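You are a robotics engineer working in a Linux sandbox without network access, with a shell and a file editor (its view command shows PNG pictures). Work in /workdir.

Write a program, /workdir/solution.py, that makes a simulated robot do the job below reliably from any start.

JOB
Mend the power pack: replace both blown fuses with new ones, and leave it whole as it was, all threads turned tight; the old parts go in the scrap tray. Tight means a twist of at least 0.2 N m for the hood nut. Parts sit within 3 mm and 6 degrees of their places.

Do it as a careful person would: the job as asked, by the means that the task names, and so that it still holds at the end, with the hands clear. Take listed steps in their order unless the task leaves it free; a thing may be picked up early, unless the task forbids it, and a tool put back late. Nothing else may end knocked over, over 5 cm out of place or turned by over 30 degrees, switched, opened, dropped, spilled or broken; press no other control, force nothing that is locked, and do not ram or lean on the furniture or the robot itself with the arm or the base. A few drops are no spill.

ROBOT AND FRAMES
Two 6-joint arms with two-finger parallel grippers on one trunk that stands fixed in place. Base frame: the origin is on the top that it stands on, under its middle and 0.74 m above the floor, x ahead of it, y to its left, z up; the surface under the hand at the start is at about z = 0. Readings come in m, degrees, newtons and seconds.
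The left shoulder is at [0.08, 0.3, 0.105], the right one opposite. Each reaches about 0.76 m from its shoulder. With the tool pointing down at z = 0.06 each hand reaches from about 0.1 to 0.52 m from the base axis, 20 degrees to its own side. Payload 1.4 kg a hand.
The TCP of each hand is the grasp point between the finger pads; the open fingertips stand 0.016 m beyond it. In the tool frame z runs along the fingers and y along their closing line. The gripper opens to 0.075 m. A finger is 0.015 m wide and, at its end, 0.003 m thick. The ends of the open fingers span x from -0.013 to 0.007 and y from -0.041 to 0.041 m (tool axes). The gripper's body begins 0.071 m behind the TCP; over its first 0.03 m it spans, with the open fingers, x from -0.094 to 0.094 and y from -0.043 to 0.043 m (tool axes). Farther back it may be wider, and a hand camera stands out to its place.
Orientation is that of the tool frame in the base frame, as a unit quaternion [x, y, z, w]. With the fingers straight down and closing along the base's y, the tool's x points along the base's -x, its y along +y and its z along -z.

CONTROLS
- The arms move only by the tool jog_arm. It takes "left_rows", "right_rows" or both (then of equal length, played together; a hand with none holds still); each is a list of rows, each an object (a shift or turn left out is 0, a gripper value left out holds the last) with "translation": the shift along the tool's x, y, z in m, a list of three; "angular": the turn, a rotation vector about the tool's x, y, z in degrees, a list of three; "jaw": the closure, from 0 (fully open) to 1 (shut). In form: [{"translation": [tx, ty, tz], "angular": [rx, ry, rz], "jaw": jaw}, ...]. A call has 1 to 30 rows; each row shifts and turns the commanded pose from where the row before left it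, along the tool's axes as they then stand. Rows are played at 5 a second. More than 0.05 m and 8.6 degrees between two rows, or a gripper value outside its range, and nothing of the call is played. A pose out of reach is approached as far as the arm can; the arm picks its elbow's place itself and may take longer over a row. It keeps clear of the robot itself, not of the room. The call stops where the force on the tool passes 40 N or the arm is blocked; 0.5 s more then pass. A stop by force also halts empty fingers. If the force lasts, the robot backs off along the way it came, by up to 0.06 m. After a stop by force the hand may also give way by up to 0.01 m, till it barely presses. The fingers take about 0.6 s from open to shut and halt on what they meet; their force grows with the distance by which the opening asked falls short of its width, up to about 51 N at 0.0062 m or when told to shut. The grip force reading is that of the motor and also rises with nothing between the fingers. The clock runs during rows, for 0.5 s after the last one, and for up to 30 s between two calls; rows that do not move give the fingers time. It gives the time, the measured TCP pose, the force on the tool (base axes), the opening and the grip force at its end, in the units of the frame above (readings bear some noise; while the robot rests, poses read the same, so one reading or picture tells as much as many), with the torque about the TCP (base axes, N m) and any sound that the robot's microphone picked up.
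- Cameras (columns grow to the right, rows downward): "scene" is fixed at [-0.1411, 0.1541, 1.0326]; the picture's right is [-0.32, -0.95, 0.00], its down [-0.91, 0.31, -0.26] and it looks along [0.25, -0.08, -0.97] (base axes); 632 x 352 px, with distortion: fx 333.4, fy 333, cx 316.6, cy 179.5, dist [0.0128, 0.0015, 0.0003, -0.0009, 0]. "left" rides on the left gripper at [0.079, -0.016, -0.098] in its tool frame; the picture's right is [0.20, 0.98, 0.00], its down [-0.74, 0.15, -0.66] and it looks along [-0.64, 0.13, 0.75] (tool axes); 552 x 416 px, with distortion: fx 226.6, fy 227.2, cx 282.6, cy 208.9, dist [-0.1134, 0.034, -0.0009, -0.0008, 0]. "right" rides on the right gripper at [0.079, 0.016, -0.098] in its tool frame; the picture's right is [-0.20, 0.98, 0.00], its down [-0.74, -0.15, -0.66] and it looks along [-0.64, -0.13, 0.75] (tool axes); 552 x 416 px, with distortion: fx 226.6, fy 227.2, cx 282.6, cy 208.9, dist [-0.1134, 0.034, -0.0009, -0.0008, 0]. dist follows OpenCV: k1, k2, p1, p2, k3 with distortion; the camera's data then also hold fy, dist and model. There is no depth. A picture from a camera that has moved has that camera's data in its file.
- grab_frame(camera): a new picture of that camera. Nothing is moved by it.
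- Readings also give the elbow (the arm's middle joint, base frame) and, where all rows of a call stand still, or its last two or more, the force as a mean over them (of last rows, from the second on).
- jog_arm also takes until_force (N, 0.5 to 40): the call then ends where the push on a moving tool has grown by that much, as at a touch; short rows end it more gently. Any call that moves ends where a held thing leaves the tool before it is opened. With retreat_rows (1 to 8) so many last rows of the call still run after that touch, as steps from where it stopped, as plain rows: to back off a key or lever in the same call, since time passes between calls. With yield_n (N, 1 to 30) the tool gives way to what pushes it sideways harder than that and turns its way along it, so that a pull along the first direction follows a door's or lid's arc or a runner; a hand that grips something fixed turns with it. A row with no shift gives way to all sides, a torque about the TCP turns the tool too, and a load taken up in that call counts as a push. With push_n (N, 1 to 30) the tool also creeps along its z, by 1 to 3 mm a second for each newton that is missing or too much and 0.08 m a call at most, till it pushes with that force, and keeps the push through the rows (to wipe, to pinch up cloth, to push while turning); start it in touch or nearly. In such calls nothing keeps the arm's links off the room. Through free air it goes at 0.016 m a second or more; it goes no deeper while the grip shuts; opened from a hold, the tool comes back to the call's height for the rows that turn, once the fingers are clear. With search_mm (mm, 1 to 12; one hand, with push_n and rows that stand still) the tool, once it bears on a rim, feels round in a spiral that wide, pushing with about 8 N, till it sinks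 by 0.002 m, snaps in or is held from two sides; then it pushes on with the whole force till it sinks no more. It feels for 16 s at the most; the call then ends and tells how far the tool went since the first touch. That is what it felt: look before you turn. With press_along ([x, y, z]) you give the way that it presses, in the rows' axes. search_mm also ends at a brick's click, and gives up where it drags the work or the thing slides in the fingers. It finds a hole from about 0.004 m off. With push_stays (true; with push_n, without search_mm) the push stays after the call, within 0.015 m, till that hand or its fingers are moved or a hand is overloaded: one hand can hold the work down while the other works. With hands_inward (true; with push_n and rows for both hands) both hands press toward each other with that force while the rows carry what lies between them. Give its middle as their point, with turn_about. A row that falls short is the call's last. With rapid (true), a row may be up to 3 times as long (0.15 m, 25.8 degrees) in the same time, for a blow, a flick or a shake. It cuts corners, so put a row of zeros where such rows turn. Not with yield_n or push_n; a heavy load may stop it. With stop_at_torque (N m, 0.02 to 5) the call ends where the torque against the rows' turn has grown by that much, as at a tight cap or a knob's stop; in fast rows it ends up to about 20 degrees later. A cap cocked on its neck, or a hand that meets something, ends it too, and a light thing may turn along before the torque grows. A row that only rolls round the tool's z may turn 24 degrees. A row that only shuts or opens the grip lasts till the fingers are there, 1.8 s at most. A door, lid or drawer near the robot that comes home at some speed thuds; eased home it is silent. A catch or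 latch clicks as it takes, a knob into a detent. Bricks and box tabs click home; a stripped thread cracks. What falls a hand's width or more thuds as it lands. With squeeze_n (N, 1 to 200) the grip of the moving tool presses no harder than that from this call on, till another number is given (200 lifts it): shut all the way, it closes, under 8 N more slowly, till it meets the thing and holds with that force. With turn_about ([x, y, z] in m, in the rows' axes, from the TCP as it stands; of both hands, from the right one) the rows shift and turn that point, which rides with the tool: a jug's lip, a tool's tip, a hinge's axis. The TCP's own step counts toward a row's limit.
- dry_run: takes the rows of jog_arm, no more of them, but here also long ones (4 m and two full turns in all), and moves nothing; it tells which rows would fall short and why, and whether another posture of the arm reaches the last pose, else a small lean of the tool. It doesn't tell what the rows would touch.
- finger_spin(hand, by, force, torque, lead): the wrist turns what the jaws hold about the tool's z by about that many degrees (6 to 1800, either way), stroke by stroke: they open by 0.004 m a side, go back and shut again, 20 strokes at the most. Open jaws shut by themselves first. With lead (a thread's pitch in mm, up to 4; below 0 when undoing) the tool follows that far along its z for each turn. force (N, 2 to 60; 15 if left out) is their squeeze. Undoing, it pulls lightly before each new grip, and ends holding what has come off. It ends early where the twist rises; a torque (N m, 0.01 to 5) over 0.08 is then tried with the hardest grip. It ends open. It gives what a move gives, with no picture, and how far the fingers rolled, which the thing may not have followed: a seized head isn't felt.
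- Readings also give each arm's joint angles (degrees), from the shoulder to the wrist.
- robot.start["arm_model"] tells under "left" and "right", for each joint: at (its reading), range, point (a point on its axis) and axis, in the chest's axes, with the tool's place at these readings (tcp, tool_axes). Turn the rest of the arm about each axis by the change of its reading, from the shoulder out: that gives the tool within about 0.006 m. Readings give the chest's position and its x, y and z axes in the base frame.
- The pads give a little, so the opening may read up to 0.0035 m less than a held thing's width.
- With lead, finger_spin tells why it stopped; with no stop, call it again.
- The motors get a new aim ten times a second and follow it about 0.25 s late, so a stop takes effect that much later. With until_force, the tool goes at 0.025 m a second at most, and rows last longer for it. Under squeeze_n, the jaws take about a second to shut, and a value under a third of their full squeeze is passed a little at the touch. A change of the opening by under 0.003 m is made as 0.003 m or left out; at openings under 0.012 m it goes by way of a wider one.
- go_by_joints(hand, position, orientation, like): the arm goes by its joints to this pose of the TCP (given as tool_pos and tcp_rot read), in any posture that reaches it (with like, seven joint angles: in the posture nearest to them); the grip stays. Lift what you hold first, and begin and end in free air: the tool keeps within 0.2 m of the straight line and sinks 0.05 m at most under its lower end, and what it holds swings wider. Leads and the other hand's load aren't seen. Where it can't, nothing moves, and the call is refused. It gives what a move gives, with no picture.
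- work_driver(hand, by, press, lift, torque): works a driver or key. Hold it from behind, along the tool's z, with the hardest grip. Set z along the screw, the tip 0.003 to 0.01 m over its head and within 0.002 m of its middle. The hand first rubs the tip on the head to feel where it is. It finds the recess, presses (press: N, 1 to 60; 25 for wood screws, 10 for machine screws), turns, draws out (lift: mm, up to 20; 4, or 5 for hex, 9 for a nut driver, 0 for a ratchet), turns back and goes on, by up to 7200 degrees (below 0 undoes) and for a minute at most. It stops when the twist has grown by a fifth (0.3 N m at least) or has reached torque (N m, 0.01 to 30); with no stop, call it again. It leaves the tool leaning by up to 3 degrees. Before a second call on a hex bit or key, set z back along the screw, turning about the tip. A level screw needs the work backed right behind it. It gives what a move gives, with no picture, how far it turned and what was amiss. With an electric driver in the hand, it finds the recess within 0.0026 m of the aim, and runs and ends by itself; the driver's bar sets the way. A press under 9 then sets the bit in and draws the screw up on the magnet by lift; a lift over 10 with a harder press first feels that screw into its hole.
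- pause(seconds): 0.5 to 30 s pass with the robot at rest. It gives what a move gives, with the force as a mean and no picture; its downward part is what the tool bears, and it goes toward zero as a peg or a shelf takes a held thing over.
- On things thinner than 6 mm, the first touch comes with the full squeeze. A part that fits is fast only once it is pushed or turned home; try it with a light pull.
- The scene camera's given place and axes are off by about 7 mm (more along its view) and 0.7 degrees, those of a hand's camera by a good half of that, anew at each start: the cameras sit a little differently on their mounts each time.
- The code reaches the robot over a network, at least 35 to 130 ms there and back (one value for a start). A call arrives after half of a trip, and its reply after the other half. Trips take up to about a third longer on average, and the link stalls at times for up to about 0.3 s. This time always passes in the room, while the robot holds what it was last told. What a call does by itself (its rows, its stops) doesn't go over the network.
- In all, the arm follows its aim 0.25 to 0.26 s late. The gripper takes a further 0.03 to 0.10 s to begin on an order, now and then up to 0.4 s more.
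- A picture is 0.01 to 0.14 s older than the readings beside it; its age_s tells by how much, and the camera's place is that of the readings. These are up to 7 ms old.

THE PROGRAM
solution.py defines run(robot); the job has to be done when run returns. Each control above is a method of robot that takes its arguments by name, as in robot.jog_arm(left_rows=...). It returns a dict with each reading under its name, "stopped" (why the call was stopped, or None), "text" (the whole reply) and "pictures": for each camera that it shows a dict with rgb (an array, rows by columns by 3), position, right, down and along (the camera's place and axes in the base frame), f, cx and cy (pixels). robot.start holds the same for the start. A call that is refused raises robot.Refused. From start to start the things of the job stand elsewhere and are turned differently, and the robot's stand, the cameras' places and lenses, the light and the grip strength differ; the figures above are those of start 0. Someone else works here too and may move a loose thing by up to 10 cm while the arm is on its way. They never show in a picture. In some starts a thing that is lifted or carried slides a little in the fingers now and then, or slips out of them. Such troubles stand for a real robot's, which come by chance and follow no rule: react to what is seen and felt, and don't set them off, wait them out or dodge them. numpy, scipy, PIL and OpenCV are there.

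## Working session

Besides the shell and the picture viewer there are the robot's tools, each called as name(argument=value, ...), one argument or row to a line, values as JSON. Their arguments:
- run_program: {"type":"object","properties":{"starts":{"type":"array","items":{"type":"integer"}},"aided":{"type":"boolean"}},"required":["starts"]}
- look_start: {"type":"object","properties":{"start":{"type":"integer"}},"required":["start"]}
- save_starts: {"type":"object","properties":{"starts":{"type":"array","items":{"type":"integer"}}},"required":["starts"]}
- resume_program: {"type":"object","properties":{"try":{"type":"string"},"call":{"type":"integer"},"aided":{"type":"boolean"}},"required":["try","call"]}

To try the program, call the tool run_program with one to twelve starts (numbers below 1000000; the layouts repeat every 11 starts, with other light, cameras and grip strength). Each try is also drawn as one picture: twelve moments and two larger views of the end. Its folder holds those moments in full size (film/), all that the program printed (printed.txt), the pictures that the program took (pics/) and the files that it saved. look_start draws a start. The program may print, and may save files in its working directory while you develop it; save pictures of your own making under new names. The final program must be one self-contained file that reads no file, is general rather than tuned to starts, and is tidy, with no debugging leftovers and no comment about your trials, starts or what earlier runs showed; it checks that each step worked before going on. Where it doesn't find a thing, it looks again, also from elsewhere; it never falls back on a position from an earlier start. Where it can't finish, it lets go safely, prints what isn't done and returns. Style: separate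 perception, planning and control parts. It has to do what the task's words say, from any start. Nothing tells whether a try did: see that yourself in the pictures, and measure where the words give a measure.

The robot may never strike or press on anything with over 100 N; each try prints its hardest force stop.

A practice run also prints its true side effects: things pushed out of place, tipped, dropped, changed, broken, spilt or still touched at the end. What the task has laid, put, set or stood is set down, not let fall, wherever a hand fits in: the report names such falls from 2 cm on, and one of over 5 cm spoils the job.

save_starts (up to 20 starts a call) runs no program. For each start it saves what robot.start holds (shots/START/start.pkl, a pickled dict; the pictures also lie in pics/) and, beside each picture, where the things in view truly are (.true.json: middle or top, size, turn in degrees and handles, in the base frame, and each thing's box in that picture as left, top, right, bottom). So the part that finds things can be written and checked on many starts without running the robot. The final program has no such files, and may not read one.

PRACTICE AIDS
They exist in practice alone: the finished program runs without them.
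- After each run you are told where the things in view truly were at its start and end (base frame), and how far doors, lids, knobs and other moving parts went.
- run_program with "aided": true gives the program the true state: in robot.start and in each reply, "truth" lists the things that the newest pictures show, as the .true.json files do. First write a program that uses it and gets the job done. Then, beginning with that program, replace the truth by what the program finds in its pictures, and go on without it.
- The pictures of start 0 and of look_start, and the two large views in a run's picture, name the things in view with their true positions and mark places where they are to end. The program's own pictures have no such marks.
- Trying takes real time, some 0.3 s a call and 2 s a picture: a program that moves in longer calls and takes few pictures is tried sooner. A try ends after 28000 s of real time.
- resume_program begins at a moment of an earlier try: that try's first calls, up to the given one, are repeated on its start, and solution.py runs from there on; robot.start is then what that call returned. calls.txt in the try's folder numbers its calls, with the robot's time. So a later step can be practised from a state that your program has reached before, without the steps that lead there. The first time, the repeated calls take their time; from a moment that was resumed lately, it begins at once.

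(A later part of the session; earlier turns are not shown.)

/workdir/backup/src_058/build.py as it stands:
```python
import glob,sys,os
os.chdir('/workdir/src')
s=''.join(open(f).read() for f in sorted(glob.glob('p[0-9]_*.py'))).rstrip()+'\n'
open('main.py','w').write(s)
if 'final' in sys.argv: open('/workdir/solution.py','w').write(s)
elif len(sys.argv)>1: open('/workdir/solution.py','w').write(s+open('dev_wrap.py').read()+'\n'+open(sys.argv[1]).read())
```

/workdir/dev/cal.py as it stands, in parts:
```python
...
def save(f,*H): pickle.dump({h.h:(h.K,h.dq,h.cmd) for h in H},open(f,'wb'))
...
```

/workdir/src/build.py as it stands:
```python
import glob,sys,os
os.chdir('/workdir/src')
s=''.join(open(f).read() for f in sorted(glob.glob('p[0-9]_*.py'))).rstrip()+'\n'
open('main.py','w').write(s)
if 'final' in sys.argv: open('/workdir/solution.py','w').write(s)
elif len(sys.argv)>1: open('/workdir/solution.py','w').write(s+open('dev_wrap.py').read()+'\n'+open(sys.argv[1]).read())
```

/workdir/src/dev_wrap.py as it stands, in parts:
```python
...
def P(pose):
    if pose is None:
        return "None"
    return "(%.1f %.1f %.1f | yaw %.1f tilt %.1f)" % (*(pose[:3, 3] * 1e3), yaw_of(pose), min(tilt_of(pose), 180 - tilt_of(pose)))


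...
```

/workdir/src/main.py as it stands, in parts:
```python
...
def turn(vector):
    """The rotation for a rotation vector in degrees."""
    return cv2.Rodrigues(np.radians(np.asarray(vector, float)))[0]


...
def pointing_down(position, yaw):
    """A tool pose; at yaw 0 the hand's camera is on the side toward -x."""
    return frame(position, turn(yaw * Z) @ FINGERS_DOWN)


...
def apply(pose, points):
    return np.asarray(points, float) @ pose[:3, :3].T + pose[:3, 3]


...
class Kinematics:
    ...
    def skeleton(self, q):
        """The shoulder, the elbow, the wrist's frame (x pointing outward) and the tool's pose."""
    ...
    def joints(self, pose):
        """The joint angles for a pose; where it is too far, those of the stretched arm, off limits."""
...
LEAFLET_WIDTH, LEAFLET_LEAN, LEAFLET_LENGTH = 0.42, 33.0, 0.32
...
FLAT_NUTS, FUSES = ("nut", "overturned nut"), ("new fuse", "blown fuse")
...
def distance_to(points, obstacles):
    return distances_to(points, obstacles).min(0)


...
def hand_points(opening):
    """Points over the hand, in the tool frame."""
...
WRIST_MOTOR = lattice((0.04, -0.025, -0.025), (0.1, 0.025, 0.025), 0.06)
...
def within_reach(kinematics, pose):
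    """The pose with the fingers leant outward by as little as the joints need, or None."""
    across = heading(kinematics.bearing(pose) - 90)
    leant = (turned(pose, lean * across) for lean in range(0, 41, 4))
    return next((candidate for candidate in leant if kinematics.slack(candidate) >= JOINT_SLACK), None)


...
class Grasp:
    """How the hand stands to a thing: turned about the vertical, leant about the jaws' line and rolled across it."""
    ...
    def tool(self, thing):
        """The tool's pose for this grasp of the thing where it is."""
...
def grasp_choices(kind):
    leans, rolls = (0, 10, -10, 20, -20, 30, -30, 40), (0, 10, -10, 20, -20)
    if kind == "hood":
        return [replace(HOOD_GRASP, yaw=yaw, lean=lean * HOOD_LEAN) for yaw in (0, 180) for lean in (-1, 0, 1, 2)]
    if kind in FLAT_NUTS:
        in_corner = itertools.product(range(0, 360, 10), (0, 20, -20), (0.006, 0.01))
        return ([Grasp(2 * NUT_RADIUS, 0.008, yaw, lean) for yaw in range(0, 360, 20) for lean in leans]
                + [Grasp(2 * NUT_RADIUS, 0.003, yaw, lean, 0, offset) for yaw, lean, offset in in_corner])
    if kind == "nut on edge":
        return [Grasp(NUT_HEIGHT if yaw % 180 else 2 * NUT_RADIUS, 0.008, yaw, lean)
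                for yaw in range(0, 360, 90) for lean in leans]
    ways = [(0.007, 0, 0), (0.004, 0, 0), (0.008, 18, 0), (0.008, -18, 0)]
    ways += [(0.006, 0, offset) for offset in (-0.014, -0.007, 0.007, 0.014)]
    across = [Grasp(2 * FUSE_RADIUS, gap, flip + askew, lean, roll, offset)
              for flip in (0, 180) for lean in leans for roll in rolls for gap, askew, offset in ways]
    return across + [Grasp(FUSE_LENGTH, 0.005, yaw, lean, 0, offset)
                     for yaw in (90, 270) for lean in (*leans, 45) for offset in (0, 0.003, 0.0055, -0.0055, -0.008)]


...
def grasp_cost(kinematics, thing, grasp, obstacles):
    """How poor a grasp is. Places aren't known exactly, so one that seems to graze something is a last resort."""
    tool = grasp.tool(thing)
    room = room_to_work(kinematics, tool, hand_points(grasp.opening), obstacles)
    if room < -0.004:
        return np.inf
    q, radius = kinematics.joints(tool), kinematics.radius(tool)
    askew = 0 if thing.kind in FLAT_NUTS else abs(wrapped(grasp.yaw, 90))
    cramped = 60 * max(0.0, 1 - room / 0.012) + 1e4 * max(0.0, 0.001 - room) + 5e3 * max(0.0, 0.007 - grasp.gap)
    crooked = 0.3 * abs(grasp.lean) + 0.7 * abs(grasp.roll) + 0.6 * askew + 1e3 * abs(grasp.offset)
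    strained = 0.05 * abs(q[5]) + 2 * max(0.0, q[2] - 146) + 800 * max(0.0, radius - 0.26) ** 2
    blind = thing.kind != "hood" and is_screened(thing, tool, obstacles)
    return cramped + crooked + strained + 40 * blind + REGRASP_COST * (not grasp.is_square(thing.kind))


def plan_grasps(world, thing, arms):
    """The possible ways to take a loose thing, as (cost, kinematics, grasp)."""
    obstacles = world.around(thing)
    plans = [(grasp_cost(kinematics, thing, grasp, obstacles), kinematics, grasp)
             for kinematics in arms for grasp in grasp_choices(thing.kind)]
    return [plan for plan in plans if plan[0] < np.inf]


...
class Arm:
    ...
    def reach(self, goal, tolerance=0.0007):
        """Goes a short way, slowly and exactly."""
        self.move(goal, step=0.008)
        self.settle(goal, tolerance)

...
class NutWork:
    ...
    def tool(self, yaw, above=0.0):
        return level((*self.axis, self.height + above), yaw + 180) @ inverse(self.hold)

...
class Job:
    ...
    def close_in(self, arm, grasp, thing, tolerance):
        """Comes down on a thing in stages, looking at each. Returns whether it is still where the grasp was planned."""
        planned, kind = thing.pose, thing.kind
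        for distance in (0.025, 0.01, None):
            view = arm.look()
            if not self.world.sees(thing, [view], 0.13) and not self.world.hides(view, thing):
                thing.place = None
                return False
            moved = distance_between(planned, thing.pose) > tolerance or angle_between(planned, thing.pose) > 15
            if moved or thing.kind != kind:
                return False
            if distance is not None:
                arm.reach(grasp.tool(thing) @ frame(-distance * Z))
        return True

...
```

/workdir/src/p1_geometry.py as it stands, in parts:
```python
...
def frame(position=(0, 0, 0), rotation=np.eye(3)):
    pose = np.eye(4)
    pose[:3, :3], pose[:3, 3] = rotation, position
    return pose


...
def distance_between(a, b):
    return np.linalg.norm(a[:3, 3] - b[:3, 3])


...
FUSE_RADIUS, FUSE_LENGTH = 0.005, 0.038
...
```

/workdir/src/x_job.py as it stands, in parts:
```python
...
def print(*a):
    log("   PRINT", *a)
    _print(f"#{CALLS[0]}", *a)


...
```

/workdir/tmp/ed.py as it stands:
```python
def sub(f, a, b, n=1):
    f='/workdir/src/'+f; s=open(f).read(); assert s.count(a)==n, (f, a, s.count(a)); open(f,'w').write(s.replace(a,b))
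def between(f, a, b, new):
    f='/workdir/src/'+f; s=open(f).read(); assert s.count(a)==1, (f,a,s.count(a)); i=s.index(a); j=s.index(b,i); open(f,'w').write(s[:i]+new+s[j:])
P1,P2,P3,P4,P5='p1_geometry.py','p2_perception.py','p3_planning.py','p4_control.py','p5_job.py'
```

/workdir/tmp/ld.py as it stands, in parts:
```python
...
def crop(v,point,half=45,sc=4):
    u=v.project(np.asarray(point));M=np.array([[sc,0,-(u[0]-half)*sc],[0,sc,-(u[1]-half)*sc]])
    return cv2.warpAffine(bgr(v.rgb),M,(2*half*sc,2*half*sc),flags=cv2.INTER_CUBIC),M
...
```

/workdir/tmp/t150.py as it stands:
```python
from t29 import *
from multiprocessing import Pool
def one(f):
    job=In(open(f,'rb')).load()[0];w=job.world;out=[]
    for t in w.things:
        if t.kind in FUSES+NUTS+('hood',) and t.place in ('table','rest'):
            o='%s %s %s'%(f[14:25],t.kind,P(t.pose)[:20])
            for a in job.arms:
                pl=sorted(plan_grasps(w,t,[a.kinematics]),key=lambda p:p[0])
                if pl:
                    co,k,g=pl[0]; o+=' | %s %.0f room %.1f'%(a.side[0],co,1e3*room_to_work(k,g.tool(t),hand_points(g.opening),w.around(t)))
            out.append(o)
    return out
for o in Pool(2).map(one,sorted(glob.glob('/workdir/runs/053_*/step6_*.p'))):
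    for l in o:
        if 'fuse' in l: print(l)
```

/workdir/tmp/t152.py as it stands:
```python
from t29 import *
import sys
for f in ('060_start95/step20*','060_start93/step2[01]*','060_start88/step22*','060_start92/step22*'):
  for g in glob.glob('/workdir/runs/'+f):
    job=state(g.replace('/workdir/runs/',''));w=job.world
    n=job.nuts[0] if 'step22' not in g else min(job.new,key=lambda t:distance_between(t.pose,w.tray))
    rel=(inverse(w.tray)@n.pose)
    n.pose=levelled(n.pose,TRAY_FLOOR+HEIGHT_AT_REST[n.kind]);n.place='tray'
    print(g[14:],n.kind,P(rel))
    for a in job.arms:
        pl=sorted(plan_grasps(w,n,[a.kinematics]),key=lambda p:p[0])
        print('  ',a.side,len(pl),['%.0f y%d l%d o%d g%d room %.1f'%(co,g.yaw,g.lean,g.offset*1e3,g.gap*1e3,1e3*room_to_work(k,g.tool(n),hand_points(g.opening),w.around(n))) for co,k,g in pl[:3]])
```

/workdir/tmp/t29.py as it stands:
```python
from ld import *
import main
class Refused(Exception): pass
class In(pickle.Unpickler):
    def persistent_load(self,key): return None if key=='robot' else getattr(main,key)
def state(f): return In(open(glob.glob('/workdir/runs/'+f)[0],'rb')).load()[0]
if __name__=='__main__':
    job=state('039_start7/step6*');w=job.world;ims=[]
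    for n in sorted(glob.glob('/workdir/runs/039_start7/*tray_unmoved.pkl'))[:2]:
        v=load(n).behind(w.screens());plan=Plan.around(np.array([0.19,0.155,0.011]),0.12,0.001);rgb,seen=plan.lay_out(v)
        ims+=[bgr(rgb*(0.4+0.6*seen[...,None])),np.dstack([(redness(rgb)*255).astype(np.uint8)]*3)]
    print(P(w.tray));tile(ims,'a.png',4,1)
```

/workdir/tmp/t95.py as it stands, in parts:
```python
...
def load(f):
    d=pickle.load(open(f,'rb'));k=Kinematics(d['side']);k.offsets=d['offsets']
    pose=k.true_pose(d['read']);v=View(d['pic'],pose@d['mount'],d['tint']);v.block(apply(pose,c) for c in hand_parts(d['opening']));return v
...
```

```bash
cd /workdir/src; grep -n "def finger_outline" -A12 p1_geometry.py; PYTHONPATH=/workdir/tmp python3 - <<'E'
from ed import *
sub(P3,"""    return across + [Grasp(FUSE_LENGTH, 0.005, yaw, lean, 0, offset)
                     for yaw in (90, 270) for lean in (*leans, 45) for offset in (0, 0.003, 0.0055, -0.0055, -0.008)]""",
"""    by_the_ends = [Grasp(FUSE_LENGTH, 0.005, yaw, lean, 0, offset) for yaw in (90, 270)
                   for lean in (*leans, 45) for offset in (0, 0.003, 0.0055, -0.0055, -0.008)]
    at_wall = itertools.product((0, 180), (0, 20, -20), (25, -25), (0, 0.007, -0.007))
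    return across + by_the_ends + [Grasp(2 * FUSE_RADIUS, 0.0015, *stance) for stance in at_wall]""",1)
sub(P3,"1e4 * max(0.0, 0.001 - room)","3e4 * max(0.0, 0.001 - room)",1)
sub(P5,"""                arm.reach(grasp.tool(thing) @ frame(-distance * Z))
        return True""","""                stage = grasp.tool(thing) @ frame(-distance * Z)
                arm.reach(stage)
                if distance_between(arm.pose, stage) > 0.0035:  # a finger has come down on something
                    return False
        return True""",1)
sub(P5,'''"""Comes down on a thing in stages, looking at each. Returns whether it is still where the grasp was planned."""''','''"""Comes down on a thing in stages, looking at each. Returns whether all is as the grasp was planned."""''',1)
E
python3 build.py; cd ../tmp; sed -i "s/'%.0f y%d l%d o%d g%d room %.1f'%(co,g.yaw,g.lean,/'%.0f y%d l%d r%d o%d g%d room %.1f'%(co,g.yaw,g.lean,g.roll,/" t152.py; python3 t152.py; python3 t150.py | cut -c1-12,44- | head -30
```

```text
211:def finger_outline(z, opening):
212-    """The corners of the cross-section of the finger on the +y side, at this tool z."""
213-    far = max(-0.005 - 0.92 * (FINGERTIP - z), -0.051)
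214-    thickness = np.interp(z, [-0.05, -0.014, FINGERTIP], [0.0238, 0.00855, 0.0025])
215-    inner = opening / 2
216-    return np.array([[0.0067, inner, z], [0.0067, inner + thickness, z],
217-                     [far, inner + max(thickness / 2, 0.0025), z], [far, inner, z]])
218-
219-
220-def hand_parts(opening):
221-    """The hand as convex parts, each given by its corners in the tool frame."""
222-    heights = (FINGERTIP, -0.014, -0.035, -0.05, -0.065)
223-    fingers = [np.vstack([finger_outline(a, opening), finger_outline(b, opening)]) * [1, side, 1]
060_start95/step20_159.p nut (-46.9 -31.8 31.8 | yaw 29.7 tilt 0.3)
   left 0 []
   right 23 ['136 y20 l0 r0 o10 g3 room 1.0', '139 y10 l0 r0 o10 g3 room 0.9', '206 y10 l20 r0 o6 g3 room -1.0']
060_start93/step21_356.p nut (-47.4 32.6 31.7 | yaw 30.2 tilt 0.2)
   left 18 ['130 y280 l0 r0 o10 g3 room 0.4', '139 y290 l0 r0 o10 g3 room 0.2', '177 y280 l-20 r0 o10 g3 room -0.8']
   right 13 ['152 y280 l0 r0 o10 g3 room 0.4', '161 y290 l0 r0 o10 g3 room 0.2', '207 y280 l20 r0 o10 g3 room -1.0']
060_start93/step20_162.p nut (-46.3 -31.6 31.3 | yaw 30.0 tilt 0.2)
   left 0 []
   right 24 ['135 y20 l0 r0 o10 g3 room 1.5', '136 y10 l0 r0 o10 g3 room 1.2', '202 y30 l0 r0 o10 g3 room -0.8']
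060_start88/step22_470.p new fuse (-39.3 39.4 29.3 | yaw -0.1 tilt 0.2)
   left 4 ['256 y180 l0 r-25 o-7 g1 room -2.6', '277 y180 l20 r-25 o0 g1 room -3.3', '284 y180 l20 r-25 o-7 g1 room -3.3']
   right 0 []
060_start92/step22_332.p new fuse (39.4 -38.8 29.8 | yaw -0.1 tilt 0.2)
   left 9 ['239 y180 l0 r25 o0 g1 room -2.1', '240 y180 l-20 r25 o0 g1 room -2.2', '244 y180 l0 r25 o7 g1 room -2.1']
   right 3 ['313 y0 l20 r-25 o0 g1 room -2.7', '316 y0 l20 r-25 o-7 g1 room -2.7', '323 y0 l20 r-25 o7 g1 room -2.8']
053_start66  l 35 room 12.2 | r 57 room 13.0
053_start66  l 79 room 9.6 | r 20 room 10.9
053_start67  l 43 room 14.5 | r 20 room 10.8
053_start67  l 84 room 4.2 | r 94 room 2.7
053_start69  l 26 room 23.1 | r 68 room 15.1
053_start69  l 23 room 30.2 | r 4 room 18.4
053_start70  l 10 room 10.7 | r 24 room 10.7
053_start70  l 23 room 16.2 | r 27 room 19.7
053_start71  l 4 room 16.9 | r 71 room 16.3
053_start71  l 34 room 5.8 | r 48 room 6.0
053_start72  l 42 room 9.8 | r 20 room 15.9
053_start72  l 92 room 3.6 | r 127 room 4.4
053_start73  l 40 room 10.9 | r 49 room 5.5
053_start73  l 43 room 21.2 | r 42 room 15.9
053_start74  l 29 room 34.3 | r 35 room 11.9
053_start74  l 19 room 23.6 | r 6 room 23.6
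053_start75  l 17 room 10.5 | r 69 room 14.6
053_start75  l 31 room 11.4 | r 57 room 13.0
053_start76  l 9 room 15.4 | r 26 room 15.9
053_start76  l 5 room 17.6 | r 16 room 17.6
```

```bash
cd /workdir/tmp; cat > t153.py <<'E'
from t29 import *
from multiprocessing import Pool
def one(f):
    job=In(open(f,'rb')).load()[0];w=job.world;out=[]
    for t in w.things:
        if t.kind in FUSES and t.place in ('table','rest'):
            pl=sorted(plan_grasps(w,t,[a.kinematics for a in job.arms]),key=lambda p:p[0])
            nar=[p for p in pl if p[2].gap<0.002]
            out.append('%s %s best %.0f narrow %.0f'%(f[14:26],P(t.pose)[:16],pl[0][0],nar[0][0] if nar else 999))
    return out
print('; '.join(l for o in Pool(2).map(one,sorted(glob.glob('/workdir/runs/05[03]_*/step6_*.p'))) for l in o if float(l.split('best')[1].split()[0])>25))
E
python3 t153.py
```

```text
053_start66/ (2.8 123.6 5.0 | best 35 narrow 98; 053_start67/ (18.5 97.5 15.0  best 84 narrow 123; 053_start69/ (-24.3 182.3 5.0 best 26 narrow 72; 053_start71/ (108.5 89.2 5.0  best 34 narrow 123; 053_start72/ (7.3 201.4 5.0 | best 92 narrow 113; 053_start73/ (85.7 106.2 5.0  best 40 narrow 78; 053_start73/ (248.5 -35.9 5.0 best 42 narrow 110; 053_start74/ (-36.7 133.7 5.0 best 29 narrow 74; 053_start75/ (-48.4 117.2 5.0 best 31 narrow 75
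```

```bash
cd /workdir; ls runs/060_start94 | grep -v pkl; cut -c1-200 runs/060_start94/printed.txt; grep -n "lag" runs/060_start94/log.txt | awk '{ if (match($0,/\(([-0-9.]+) ([-0-9.]+) ([-0-9.]+)/)) {s=substr($0,RSTART+1,RLENGTH-1); split(s,a," "); if (a[1]>300) print substr($0,1,150)} }' | head -20
```

```text
calls.txt
film
film.png
log.txt
pics
printed.txt
solution.py
step20_160.p
step21_234.p
step22_317.p
#160 nut rel [45, -26, 11] t0 tray [190, 155]
#199  freed True
#234 nut rel [-48, 33, 11] t0 tray [191, 154]
#274  freed True
#317 new fuse rel [40, 39, 9] t2 tray [193, 155]
#339 Trying to free it: no hand gets at the new fuse.
#387  freed True
2:#1 l release<leave_start<draw_back 1 (396.6 297.0 113.5 y-0 t1.5) lag -0.1 0.1 0.0 / 0.1 Fz 0.5 Tz 0.02 w20.6 g0  
3:#2 l leave_start<draw_back<attempt 4 (384.7 386.0 113.2 y16 t1.4) lag 0.6 0.2 0.3 / -0.2 Fz 0.1 Tz -0.04 w20.6 g0  
5:#4 r release<leave_start<draw_back 1 (398.3 -296.8 119.9 y0 t1.6) lag 0.3 -0.2 0.3 / -0.1 Fz -0.9 Tz -0.01 w19.9 g0  
6:#5 r leave_start<draw_back<attempt 4 (388.3 -386.7 120.7 y-15 t1.6) lag -1.0 -0.0 -0.5 / -0.3 Fz 1.5 Tz 0.04 w19.9 g0  
219:#189 l go<try_to_go<set_down 14 (329.4 244.0 67.1 y30 t0.2) lag -0.2 1.2 -1.5 / -0.1 Fz 1.0 Tz -0.05 w23.4 g28  
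220:#190 l press<press<move 3 (331.2 244.5 29.9 y30 t0.2) lag -2.1 0.7 -2.3 / 0.0 Fz -0.2 Tz 0.01 w23.4 g28  
221:#191 l press<press<touch 3 (329.9 244.9 19.9 y30 t0.2) lag -0.9 0.3 -1.3 / 0.0 Fz 0.7 Tz 0.0 w23.4 g28  
222:#192 l press<press<touch 2 (330.2 245.5 15.0 y30 t0.2) lag -1.1 -0.3 -1.4 / 0.0 Fz 0.4 Tz 0.04 w23.4 g29  
223:#193 l press<press<touch 2 (330.1 246.1 11.8 y30 t0.2) lag -1.0 -0.9 -3.1 / -0.1 Fz 2.3 Tz 0.04 w23.4 g28  
224:#194 l press<press<touch 2 (330.1 245.7 11.5 y30 t0.1) lag -1.0 -0.5 -8.0 / 0.0 Fz 5.5 Tz 0.01 w23.4 g28  
225:#195 l stop_pressing<touch<set_down 1 (329.7 246.0 11.9 y30 t0.1) lag 0.4 -0.3 -0.4 / -0.1 Fz -0.7 Tz 0.0 w23.4 g28  
227:#196 l press<press<set_down 1 (329.1 245.8 12.1 y30 t0.2) lag 0.6 0.2 1.8 / 0.0 Fz -0.7 Tz 0.02 w23.4 g28  
228:#197 l release<set_down<park 1 (330.4 245.7 13.7 y30 t0.2) lag -0.6 0.3 0.2 / 0.0 Fz 0.0 Tz 0.0 w35.3 g0  
229:#198 l press<press<move 5 (329.8 246.3 62.6 y30 t0.3) lag 0.7 -0.7 1.1 / 0.0 Fz -2.6 Tz 0.0 w35.3 g0  
233:#201 l go<try_to_go<approach 3 (317.7 240.7 64.5 y11 t0.1) lag 0.1 -1.0 1.1 / -0.5 Fz -0.3 Tz 0.04 w42.3 g0  
237:#203 l press<press<move 4 (317.4 241.0 42.8 y10 t0.2) lag -0.2 -1.4 -2.2 / -0.1 Fz 0.3 Tz -0.02 w42.3 g0  
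238:#204 l settle<reach<close_in 1 (318.0 239.2 41.7 y10 t0.2) lag -0.9 -0.9 -2.2 / -0.1 Fz 0.0 Tz 0.0 w42.3 g0  
239:#205 l settle<reach<close_in 1 (316.6 239.7 39.5 y10 t0.0) lag -0.1 -1.1 -0.2 / -0.1 Fz 0.9 Tz -0.03 w42.3 g0  
242:#207 l press<press<move 2 (317.2 239.9 25.2 y10 t0.2) lag 0.3 -0.9 0.4 / -0.1 Fz 0.6 Tz -0.01 w42.3 g0  
243:#208 l settle<reach<close_in 1 (317.2 239.5 25.5 y10 t0.1) lag 0.5 -1.1 0.4 / -0.2 Fz -0.7 Tz 0.0 w42.3 g0  
```

```bash
cd /workdir; python3 - <<'E'
from PIL import Image
im=Image.open('runs/060_start94/film.png');print(im.size)
im.thumbnail((1500,1500));im.save('tmp/a.png')
E
grep -n "lag" runs/060_start94/log.txt | awk '{ if (match($0,/\(([-0-9.]+) ([-0-9.]+) ([-0-9.]+)/)) {s=substr($0,RSTART+1,RLENGTH-1); split(s,a," "); if (a[1]>270 && a[2]<120 && a[2]>-200) print substr($0,1,150)} }' | head -20; grep -n "go<" runs/060_start94/log.txt | tail -22 | cut -c1-110
```

```text
(1280, 1000)
175:#162 l go<try_to_go<search 3 (132.7 123.8 158.0 y-68 t3.8) lag -1.5 0.1 2.0 / -0.1 Fz 0.1 Tz -0.03 w32.9 g
180:#165 l go<try_to_go<approach 16 (173.6 116.6 70.5 y48 t0.3) lag 0.2 -0.1 -0.9 / 0.3 Fz 1.1 Tz -0.03 w32.9 
187:#169 l go<try_to_go<approach 2 (168.6 115.6 68.7 y58 t0.2) lag 0.8 0.0 0.9 / 0.3 Fz 1.1 Tz -0.01 w32.9 g0 
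219:#189 l go<try_to_go<set_down 14 (329.4 244.0 67.1 y30 t0.2) lag -0.2 1.2 -1.5 / -0.1 Fz 1.0 Tz -0.05 w23.4
233:#201 l go<try_to_go<approach 3 (317.7 240.7 64.5 y11 t0.1) lag 0.1 -1.0 1.1 / -0.5 Fz -0.3 Tz 0.04 w42.3 g
265:#226 l go<try_to_go<trap 9 (225.3 201.5 61.2 y-32 t0.6) lag -1.9 0.5 -0.7 / -0.0 Fz -1.3 Tz 0.04 w24.8 g28
269:#229 l go<try_to_go<trap 1 (224.7 201.5 61.5 y-32 t0.5) lag -1.0 -0.4 -1.0 / 0.1 Fz -0.5 Tz 0.0 w24.8 g28 
277:#236 l go<try_to_go<search 3 (214.5 188.9 157.1 y-36 t3.5) lag -0.8 -0.5 2.9 / -0.0 Fz 0.7 Tz 0.03 w32.9 g
282:#239 l go<try_to_go<approach 13 (222.0 197.4 72.8 y-131 t0.2) lag -0.3 -1.3 -3.3 / -0.4 Fz 1.9 Tz 0.01 w32
289:#243 l go<try_to_go<approach 2 (220.9 195.5 70.7 y-142 t0.2) lag 0.6 -1.7 -1.1 / -0.1 Fz -0.6 Tz 0.04 w32.
322:#264 l go<try_to_go<set_down 19 (311.2 300.7 67.0 y-0 t0.2) lag 1.0 -0.7 -1.2 / 0.3 Fz -0.1 Tz -0.02 w22.4
345:#284 l go<try_to_go<approach 43 (-24.1 185.9 60.9 y-157 t29.9) lag 2.1 2.3 -1.2 / 0.1 Fz -0.5 Tz 0.01 w48.
377:#309 l go<try_to_go<trap 33 (246.9 107.5 61.0 y-4 t26.1) lag 0.3 2.2 -2.5 / 0.5 Fz 0.1 Tz -0.03 w36.7 g50 
381:#312 l go<try_to_go<trap 1 (248.2 110.6 60.6 y-3 t26.2) lag -0.2 2.6 -2.1 / 0.4 Fz 1.7 Tz 0.0 w36.7 g51  
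389:#319 l go<try_to_go<search 6 (295.5 130.9 159.3 y-35 t4.2) lag -0.9 -1.3 0.7 / -0.5 Fz 2.7 Tz -0.01 w44.8 
393:#322 l go<try_to_go<approach 5 (228.8 119.0 68.4 y0 t0.3) lag -1.3 -1.8 1.2 / 0.0 Fz 0.4 Tz -0.04 w47.9 g0
400:#326 l go<try_to_go<approach 13 (220.8 124.1 70.4 y-94 t14.0) lag 0.8 -1.0 -2.6 / -0.1 Fz -0.6 Tz 0.03 w17
428:#344 l go<try_to_go<search 8 (293.2 127.7 158.3 y-36 t3.9) lag 1.3 1.9 1.7 / 0.4 Fz -2.2 Tz -0.04 w17.8 g0
432:#347 l go<try_to_go<approach 7 (223.3 120.9 69.5 y-86 t0.6) lag 0.8 2.5 0.1 / -0.2 Fz 0.8 Tz -0.04 w23.8 g
439:#351 l go<try_to_go<approach 2 (212.4 120.2 70.2 y-91 t9.6) lag 0.7 -0.2 -1.5 / -0.1 Fz 0.2 Tz 0.01 w17.8 
478:#378 l go<try_to_go<set_down 5 (256.3 20.7 67.5 y-60 t0.8) lag 0.3 5.1 -0.6 / 0.1 Fz -1.9 Tz -0.01 w8.8 g5
494:#392 l go<withdraw<finish 15 (253.9 353.1 160.9 y15 t4.4) lag -0.7 -1.3 -0.9 / -0.3 Fz 0.4 Tz 0.07 w20.6 g
```

View /workdir/tmp/a.png

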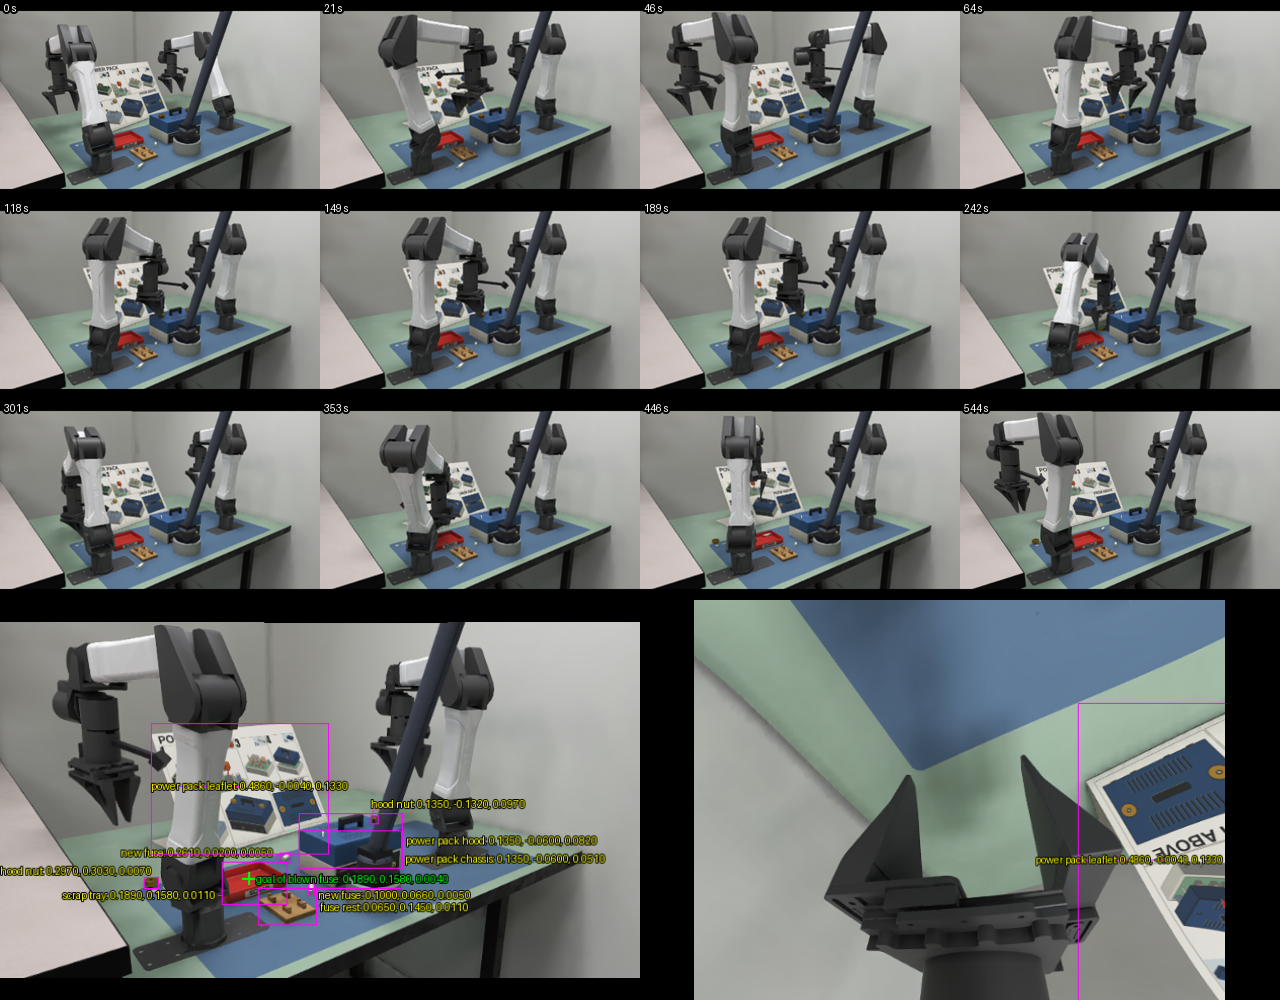

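```bash
cd /workdir; ls runs/060_start94/film; python3 - <<'E'
from PIL import Image
import glob
fs=sorted(glob.glob('runs/060_start94/film/*'))[:12]
ims=[Image.open(f).convert('RGB') for f in fs];print(ims[0].size)
w,h=ims[0].size
box=(int(w*.15),int(h*.2),int(w*.6),int(h*.8))
cs=[i.crop(box).resize((360,270)) for i in ims]
o=Image.new('RGB',(360*4,270*3))
for k,c in enumerate(cs):o.paste(c,(360*(k%4),270*(k//4)))
o.save('tmp/a.png')
E
grep -n "PRINT\|stopped\|STOP" runs/060_start94/log.txt | head; grep -n -i "thud\|heard" runs/060_start94/log.txt | head -5
```

```text
00_0s.png
01_21s.png
02_46s.png
03_64s.png
04_118s.png
05_149s.png
06_189s.png
07_242s.png
08_301s.png
09_353s.png
10_446s.png
11_544s.png
(640, 400)
174:   PRINT nut rel [45, -26, 11] t0 tray [190, 155]
232:   PRINT  freed True
276:   PRINT nut rel [-48, 33, 11] t0 tray [191, 154]
335:   PRINT  freed True
388:   PRINT new fuse rel [40, 39, 9] t2 tray [193, 155]
424:   PRINT Trying to free it: no hand gets at the new fuse.
490:   PRINT  freed True
```

View /workdir/tmp/a.png

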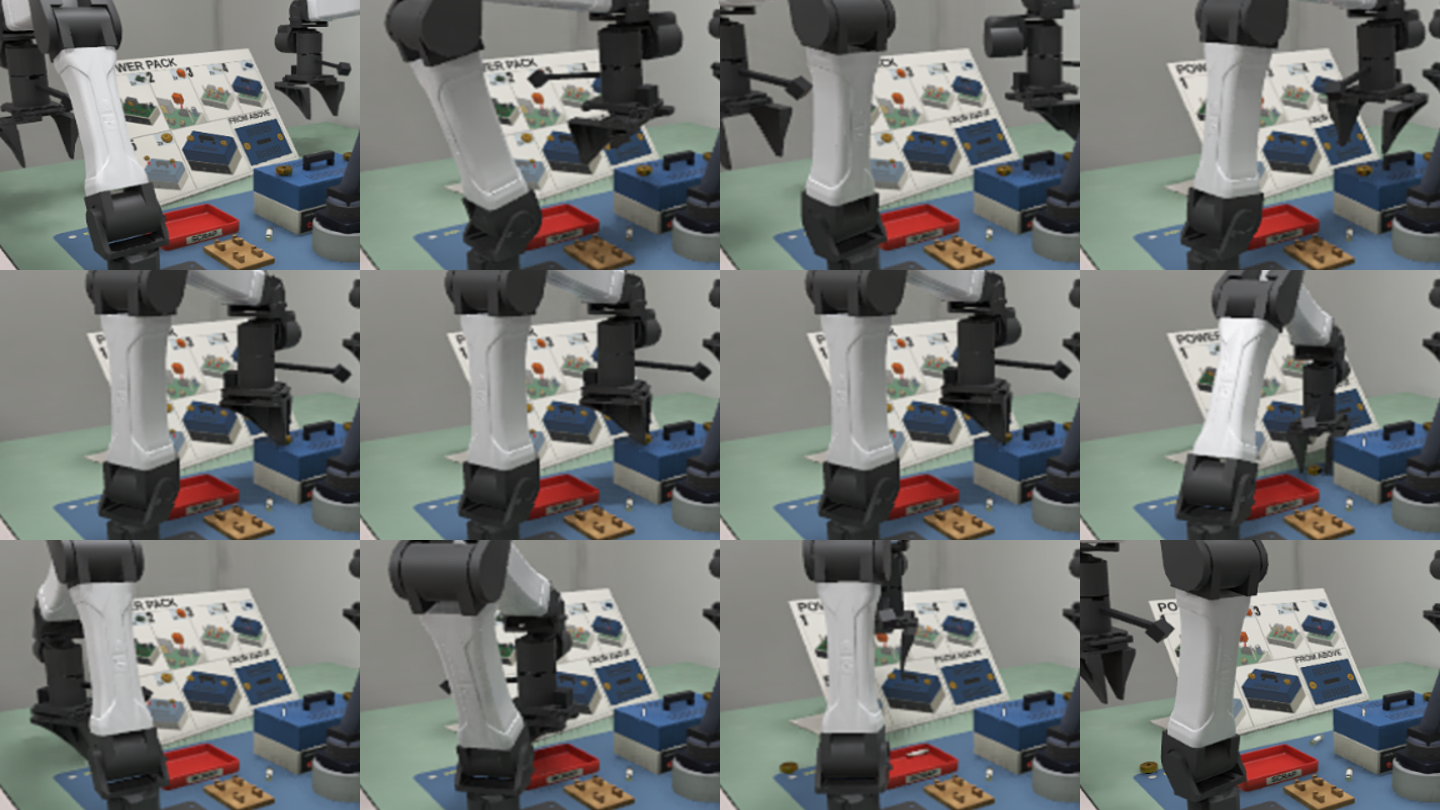

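```bash
cd /workdir; sed -n 375,394p runs/060_start94/log.txt | cut -c1-170; awk '$1>=300 && $1<=325' runs/060_start94/calls.txt | cut -c1-100 | head -30; grep -n "def find_leaflet" -A28 src/p2_perception.py; grep -n -i "leaflet" src/p*.py | head -20
```

```text
#306 l press<press<move 4 (-15.5 186.6 55.4 y-157 t30.0) lag -2.5 -0.8 0.9 / 0.0 Fz -1.3 Tz 0.01 w36.7 g51  
   detour room 20 32 1.0s
#309 l go<try_to_go<trap 33 (246.9 107.5 61.0 y-4 t26.1) lag 0.3 2.2 -2.5 / 0.5 Fz 0.1 Tz -0.03 w36.7 g50  
   look 310_l_trap
   fit_shape tray moved [-2.2 -2.5  0. ] 0.55
   sees_tray -> True 0.34s
#312 l go<try_to_go<trap 1 (248.2 110.6 60.6 y-3 t26.2) lag -0.2 2.6 -2.1 / 0.4 Fz 1.7 Tz 0.0 w36.7 g51  
#313 l press<press<move 3 (238.5 113.7 44.3 y-2 t29.4) lag -0.4 -0.2 -3.2 / -0.0 Fz 2.2 Tz 0.01 w36.7 g51  
#314 l settle<reach<trap 1 (238.3 114.0 41.3 y-2 t30.0) lag -0.5 -0.6 -1.0 / 0.0 Fz 0.2 Tz 0.03 w36.7 g51  
#315 l release<trap<run 1 (238.3 113.9 41.3 y-1 t30.0) lag -0.5 -0.5 -1.0 / -0.2 Fz 1.0 Tz -0.02 w44.8 g0  
#316 l press<press<move 6 (262.8 115.3 78.4 y-4 t23.7) lag 0.4 -2.0 6.0 / -0.2 Fz -1.3 Tz 0.03 w44.8 g0  
   look 317_l_trap
===== trapped 317
   PRINT new fuse rel [40, 39, 9] t2 tray [193, 155]
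#319 l go<try_to_go<search 6 (295.5 130.9 159.3 y-35 t4.2) lag -0.9 -1.3 0.7 / -0.5 Fz 2.7 Tz -0.01 w44.8 g0  
   look 320_l_search
   sees_tray -> False 0.24s
   sees new fuse True tray (233.9 117.2 9.0 | yaw 90.3 tilt 0.0)
#322 l go<try_to_go<approach 5 (228.8 119.0 68.4 y0 t0.3) lag -1.3 -1.8 1.2 / 0.0 Fz 0.4 Tz -0.04 w47.9 g0  
   approach -> ('left', Grasp(width=0.038, gap=0.005, yaw=270, lean=0, roll=0, offset=-0.0055)) 2.01s
300 418.0 s jog_arm
301 418.8 s jog_arm
302 419.6 s jog_arm
303 420.4 s jog_arm
304 421.5 s jog_arm
305 421.6 s grab_frame
306 423.1 s jog_arm
307 424.7 s dry_run
308 431.3 s jog_arm
309 432.6 s jog_arm
310 432.7 s grab_frame
311 433.1 s dry_run
312 434.0 s jog_arm
313 435.2 s jog_arm
314 436.0 s jog_arm
315 437.0 s jog_arm
316 438.9 s jog_arm
317 439.0 s grab_frame
318 439.1 s dry_run
319 441.2 s jog_arm
320 441.3 s grab_frame
321 445.8 s dry_run
322 447.4 s jog_arm
323 447.5 s grab_frame
324 451.6 s jog_arm
325 453.7 s dry_run
417:    def find_leaflet(self):
418-        """By the white margin along its foot."""
419-        white = (1 - tableness(self.rgb)) * ramp(self.rgb.min(2), 70, 120) - tableness(self.rgb)
420-        half = LEAFLET_WIDTH / 2
421-        margin, around = rectangle(half, 0.006, 0, 0.006), rectangle(half + 0.02, 0.016, 0, -0.004)
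422-        score, pose, _ = next(self.plan.match(white, margin, [around], 0.24, range(-150, -29, 2)))
423-        return pose if score > 0.8 else None
424-
425-
426-def find_slab(view, evidence, half, height, near, radius, blur=0.0):
427-    """The score and the pose (on the table) of the best rectangle of this colour and size in a view."""
428-    plan = Plan.around(np.append(near[:2], height), radius + half.max(), 0.002)
429-    rgb, seen = plan.lay_out(view)
430-
431-    def border(x, y):
432-        return rectangle(*half + blur + 0.01)(x, y) & ~rectangle(*half + blur)(x, y)
433-
434-    votes = (2 * evidence(rgb) - 1) * seen
435-    score, pose, _ = next(plan.match(votes, rectangle(*half), [border], 0.115, range(0, 180, 3)))
436-    return score / 2, shifted(pose, -height * Z)
437-
438-
439-def find_tray(view):
440-    """The certainty and the pose of the scrap tray."""
441-    score, guess = find_slab(view, redness, TRAY_HALF, TRAY_RIM * 0.7, view.eye, 0.22, blur=0.005)
442-    if score <= 0.4:
443-        return score / 2, guess
444-    pose, share = fit_shape(view, "tray", guess, ON_THE_LEVEL, reaches=(12, 8, 5, 3, 2))
445-    return score * (1 + share) / 2, pose
src/p1_geometry.py:184:LEAFLET_WIDTH, LEAFLET_LEAN, LEAFLET_LENGTH = 0.42, 33.0, 0.32
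src/p2_perception.py:417:    def find_leaflet(self):
src/p2_perception.py:420:        half = LEAFLET_WIDTH / 2
src/p2_perception.py:613:    leaflet: np.ndarray = None  # at the middle of its front foot, with y toward its back
src/p2_perception.py:639:        if self.leaflet is not None:
src/p2_perception.py:640:            board, half = self.leaflet @ frame(rotation=turn(-LEAFLET_LEAN * X)), LEAFLET_WIDTH / 2 + 0.012
src/p2_perception.py:641:            found.append(box(board, (-half, -0.008, 0), (half, 0.2, LEAFLET_LENGTH)))
src/p5_job.py:147:        world.leaflet = None
src/p5_job.py:149:        world.leaflet = world.table.find_leaflet()
```

```bash
cd /workdir/tmp; cat > t154.py <<'E'
from t29 import *
job=state('060_start94/step22*');w=job.world
print(w.leaflet is not None and P(w.leaflet))
a=job.arms[0];k=a.kinematics
board, half = w.leaflet @ frame(rotation=turn(-LEAFLET_LEAN * X)), LEAFLET_WIDTH / 2
ob=[box(board, (-half, 0, 0), (half, 0.2, LEAFLET_LENGTH))]
for name,pose in (('now',a.pose),('search',within_reach(k,pointing_down(np.array([.2955,.1309,.1593]),-35)))):
    sh,el,wr,tool=k.skeleton(k.joints(pose))
    print(name,P(pose),'hand',distance_to(apply(tool,hand_points(0.045)),ob).min().round(3),'motor',distance_to(apply(wr,WRIST_MOTOR),ob).min().round(3),el.round(3),wr[:3,3].round(3))
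E
python3 t154.py; sed -n 322,346p ../runs/060_start94/log.txt | cut -c1-140; sed -n 636,644p ../src/p2_perception.py; awk '$1>=255 && $1<=290' ../runs/060_start94/calls.txt | cut -c1-100 | tr '\n' ';'
```

```text
(367.0 -54.0 0.0 | yaw -78.0 tilt 0.0)
now (262.8 115.3 78.4 | yaw 175.6 tilt 23.7) hand 0.007 motor -0.015 [0.174 0.237 0.345] [0.368 0.129 0.214]
search (295.5 130.9 159.3 | yaw 145.0 tilt 4.0) hand 0.069 motor 0.104 [0.115 0.261 0.365] [0.322 0.112 0.328]
#264 l go<try_to_go<set_down 19 (311.2 300.7 67.0 y-0 t0.2) lag 1.0 -0.7 -1.2 / 0.3 Fz -0.1 Tz -0.02 w22.4 g27  
#265 l press<press<move 3 (312.6 300.2 29.6 y-0 t0.1) lag -0.7 -0.2 -1.7 / 0.3 Fz 0.8 Tz -0.03 w22.4 g27  
#266 l press<press<touch 3 (312.7 299.9 20.0 y-0 t0.2) lag -0.8 0.1 -1.2 / 0.2 Fz 0.3 Tz -0.01 w22.4 g26  
#267 l press<press<touch 2 (312.2 300.3 15.1 y-0 t0.2) lag -0.3 -0.3 -1.3 / 0.2 Fz 0.3 Tz 0.02 w22.4 g27  
#268 l press<press<touch 2 (312.2 300.3 12.7 y-0 t0.3) lag -0.3 -0.3 -3.9 / 0.2 Fz 1.9 Tz -0.04 w22.4 g27  
#269 l press<press<touch 2 (312.7 300.3 12.3 y-0 t0.1) lag -0.7 -0.3 -8.6 / 0.2 Fz 6.7 Tz -0.03 w22.0 g27  
#270 l stop_pressing<touch<set_down 1 (311.5 300.4 12.8 y-0 t0.6) lag 1.2 -0.1 -0.5 / 0.0 Fz -1.3 Tz 0.0 w22.0 g26  
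   touch -> -3.0 0.01s
#271 l press<press<set_down 1 (310.3 299.4 13.1 y-0 t0.7) lag 1.2 1.0 1.7 / 0.0 Fz -1.9 Tz -0.03 w22.0 g27  
#272 l release<set_down<park 1 (311.1 299.3 14.0 y-0 t0.7) lag 0.4 1.1 0.8 / 0.0 Fz -0.4 Tz 0.0 w34.3 g0  
#273 l press<press<move 5 (310.4 297.6 62.8 y-0 t0.9) lag 1.3 1.5 1.2 / 0.0 Fz -0.5 Tz 0.0 w34.3 g0  
   look 274_l_set_down
   sees nut True table (296.6 299.2 7.0 | yaw 179.8 tilt 0.0)
   PRINT  freed True
   dry: left hand would fall short: row 24 (row 24: the arm would meet the robot's body; short by 0.05 m and 0.0 degre
   dry: left hand would fall short: row 22 (row 22: the arm would meet the robot's body; short by 0.048 m and 0.0 degr
   dry: left hand would fall short: row 20 (row 20: the arm would meet the robot's body; short by 0.021 m and 2.0 degr
   dry: left hand would fall short: row 23 (row 23: the arm would meet the robot's body; short by 0.049 m and 0.0 degr
   dry: left hand would fall short: row 20, 21 (row 20: the arm would meet the robot's body; short by 0.006 m and 0.0 
   detour room 20 35 0.3s
   dry: left hand would fall short: row 18 (row 18: the arm would meet the robot's body; short by 0.022 m and 3.0 degr
   dry: left hand would fall short: row 23 (row 23: the arm would meet the robot's body; short by 0.049 m and 0.0 degr
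   detour room 20 43 0.7s
#284 l go<try_to_go<approach 43 (-24.1 185.9 60.9 y-157 t29.9) lag 2.1 2.3 -1.2 / 0.1 Fz -0.5 Tz 0.01 w48.3 g0  
   approach -> ('left', Grasp(width=0.038, gap=0.005, yaw=270, lean=-30, roll=0, offset=0.0055)) 3.41s
        if self.rest is not None:
            found += [block(self.rest @ frame(cradle), (0.003, 0.01), 0, REST_TOP) for cradle in CRADLES]
            found.append(block(self.rest, REST_HALF, 0, REST_BASE))
        if self.leaflet is not None:
            board, half = self.leaflet @ frame(rotation=turn(-LEAFLET_LEAN * X)), LEAFLET_WIDTH / 2 + 0.012
            found.append(box(board, (-half, -0.008, 0), (half, 0.2, LEAFLET_LENGTH)))
        things = [thing for thing in self.things if thing.place and thing not in without]
        found += [part for thing in things for part in boxes_of(thing)]
        return [obstacle for obstacle in found if corners_of(obstacle)[:, 2].max() > floor + 0.005]
255 359.8 s jog_arm;256 360.9 s jog_arm;257 361.9 s jog_arm;258 362.7 s jog_arm;259 363.5 s jog_arm;260 364.8 s jog_arm;261 364.9 s grab_frame;262 366.7 s jog_arm;263 372.7 s dry_run;264 377.1 s jog_arm;265 378.3 s jog_arm;266 379.6 s jog_arm;267 380.6 s jog_arm;268 381.6 s jog_arm;269 382.6 s jog_arm;270 383.4 s jog_arm;271 384.3 s jog_arm;272 385.1 s jog_arm;273 386.7 s jog_arm;274 386.9 s grab_frame;275 389.2 s dry_run;276 389.4 s dry_run;277 389.6 s dry_run;278 389.7 s dry_run;279 389.9 s dry_run;280 390.3 s dry_run;281 390.5 s dry_run;282 391.4 s dry_run;283 398.0 s jog_arm;284 401.2 s jog_arm;285 401.4 s grab_frame;286 403.8 s jog_arm;287 404.6 s jog_arm;288 405.4 s jog_arm;289 405.6 s grab_frame;290 407.7 s jog_arm;
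```

```bash
cd /workdir/src; python3 build.py; python3 /workdir/tmp/unused.py; awk 'length>120' main.py; python3 build.py final; python3 -c "import ast;ast.parse(open('/workdir/solution.py').read())"; wc -l /workdir/solution.py; cp -r /workdir/src /workdir/backup/src_061
```

```text
unused: ['run']
attrs []
undefined set()
2409 /workdir/solution.py
```

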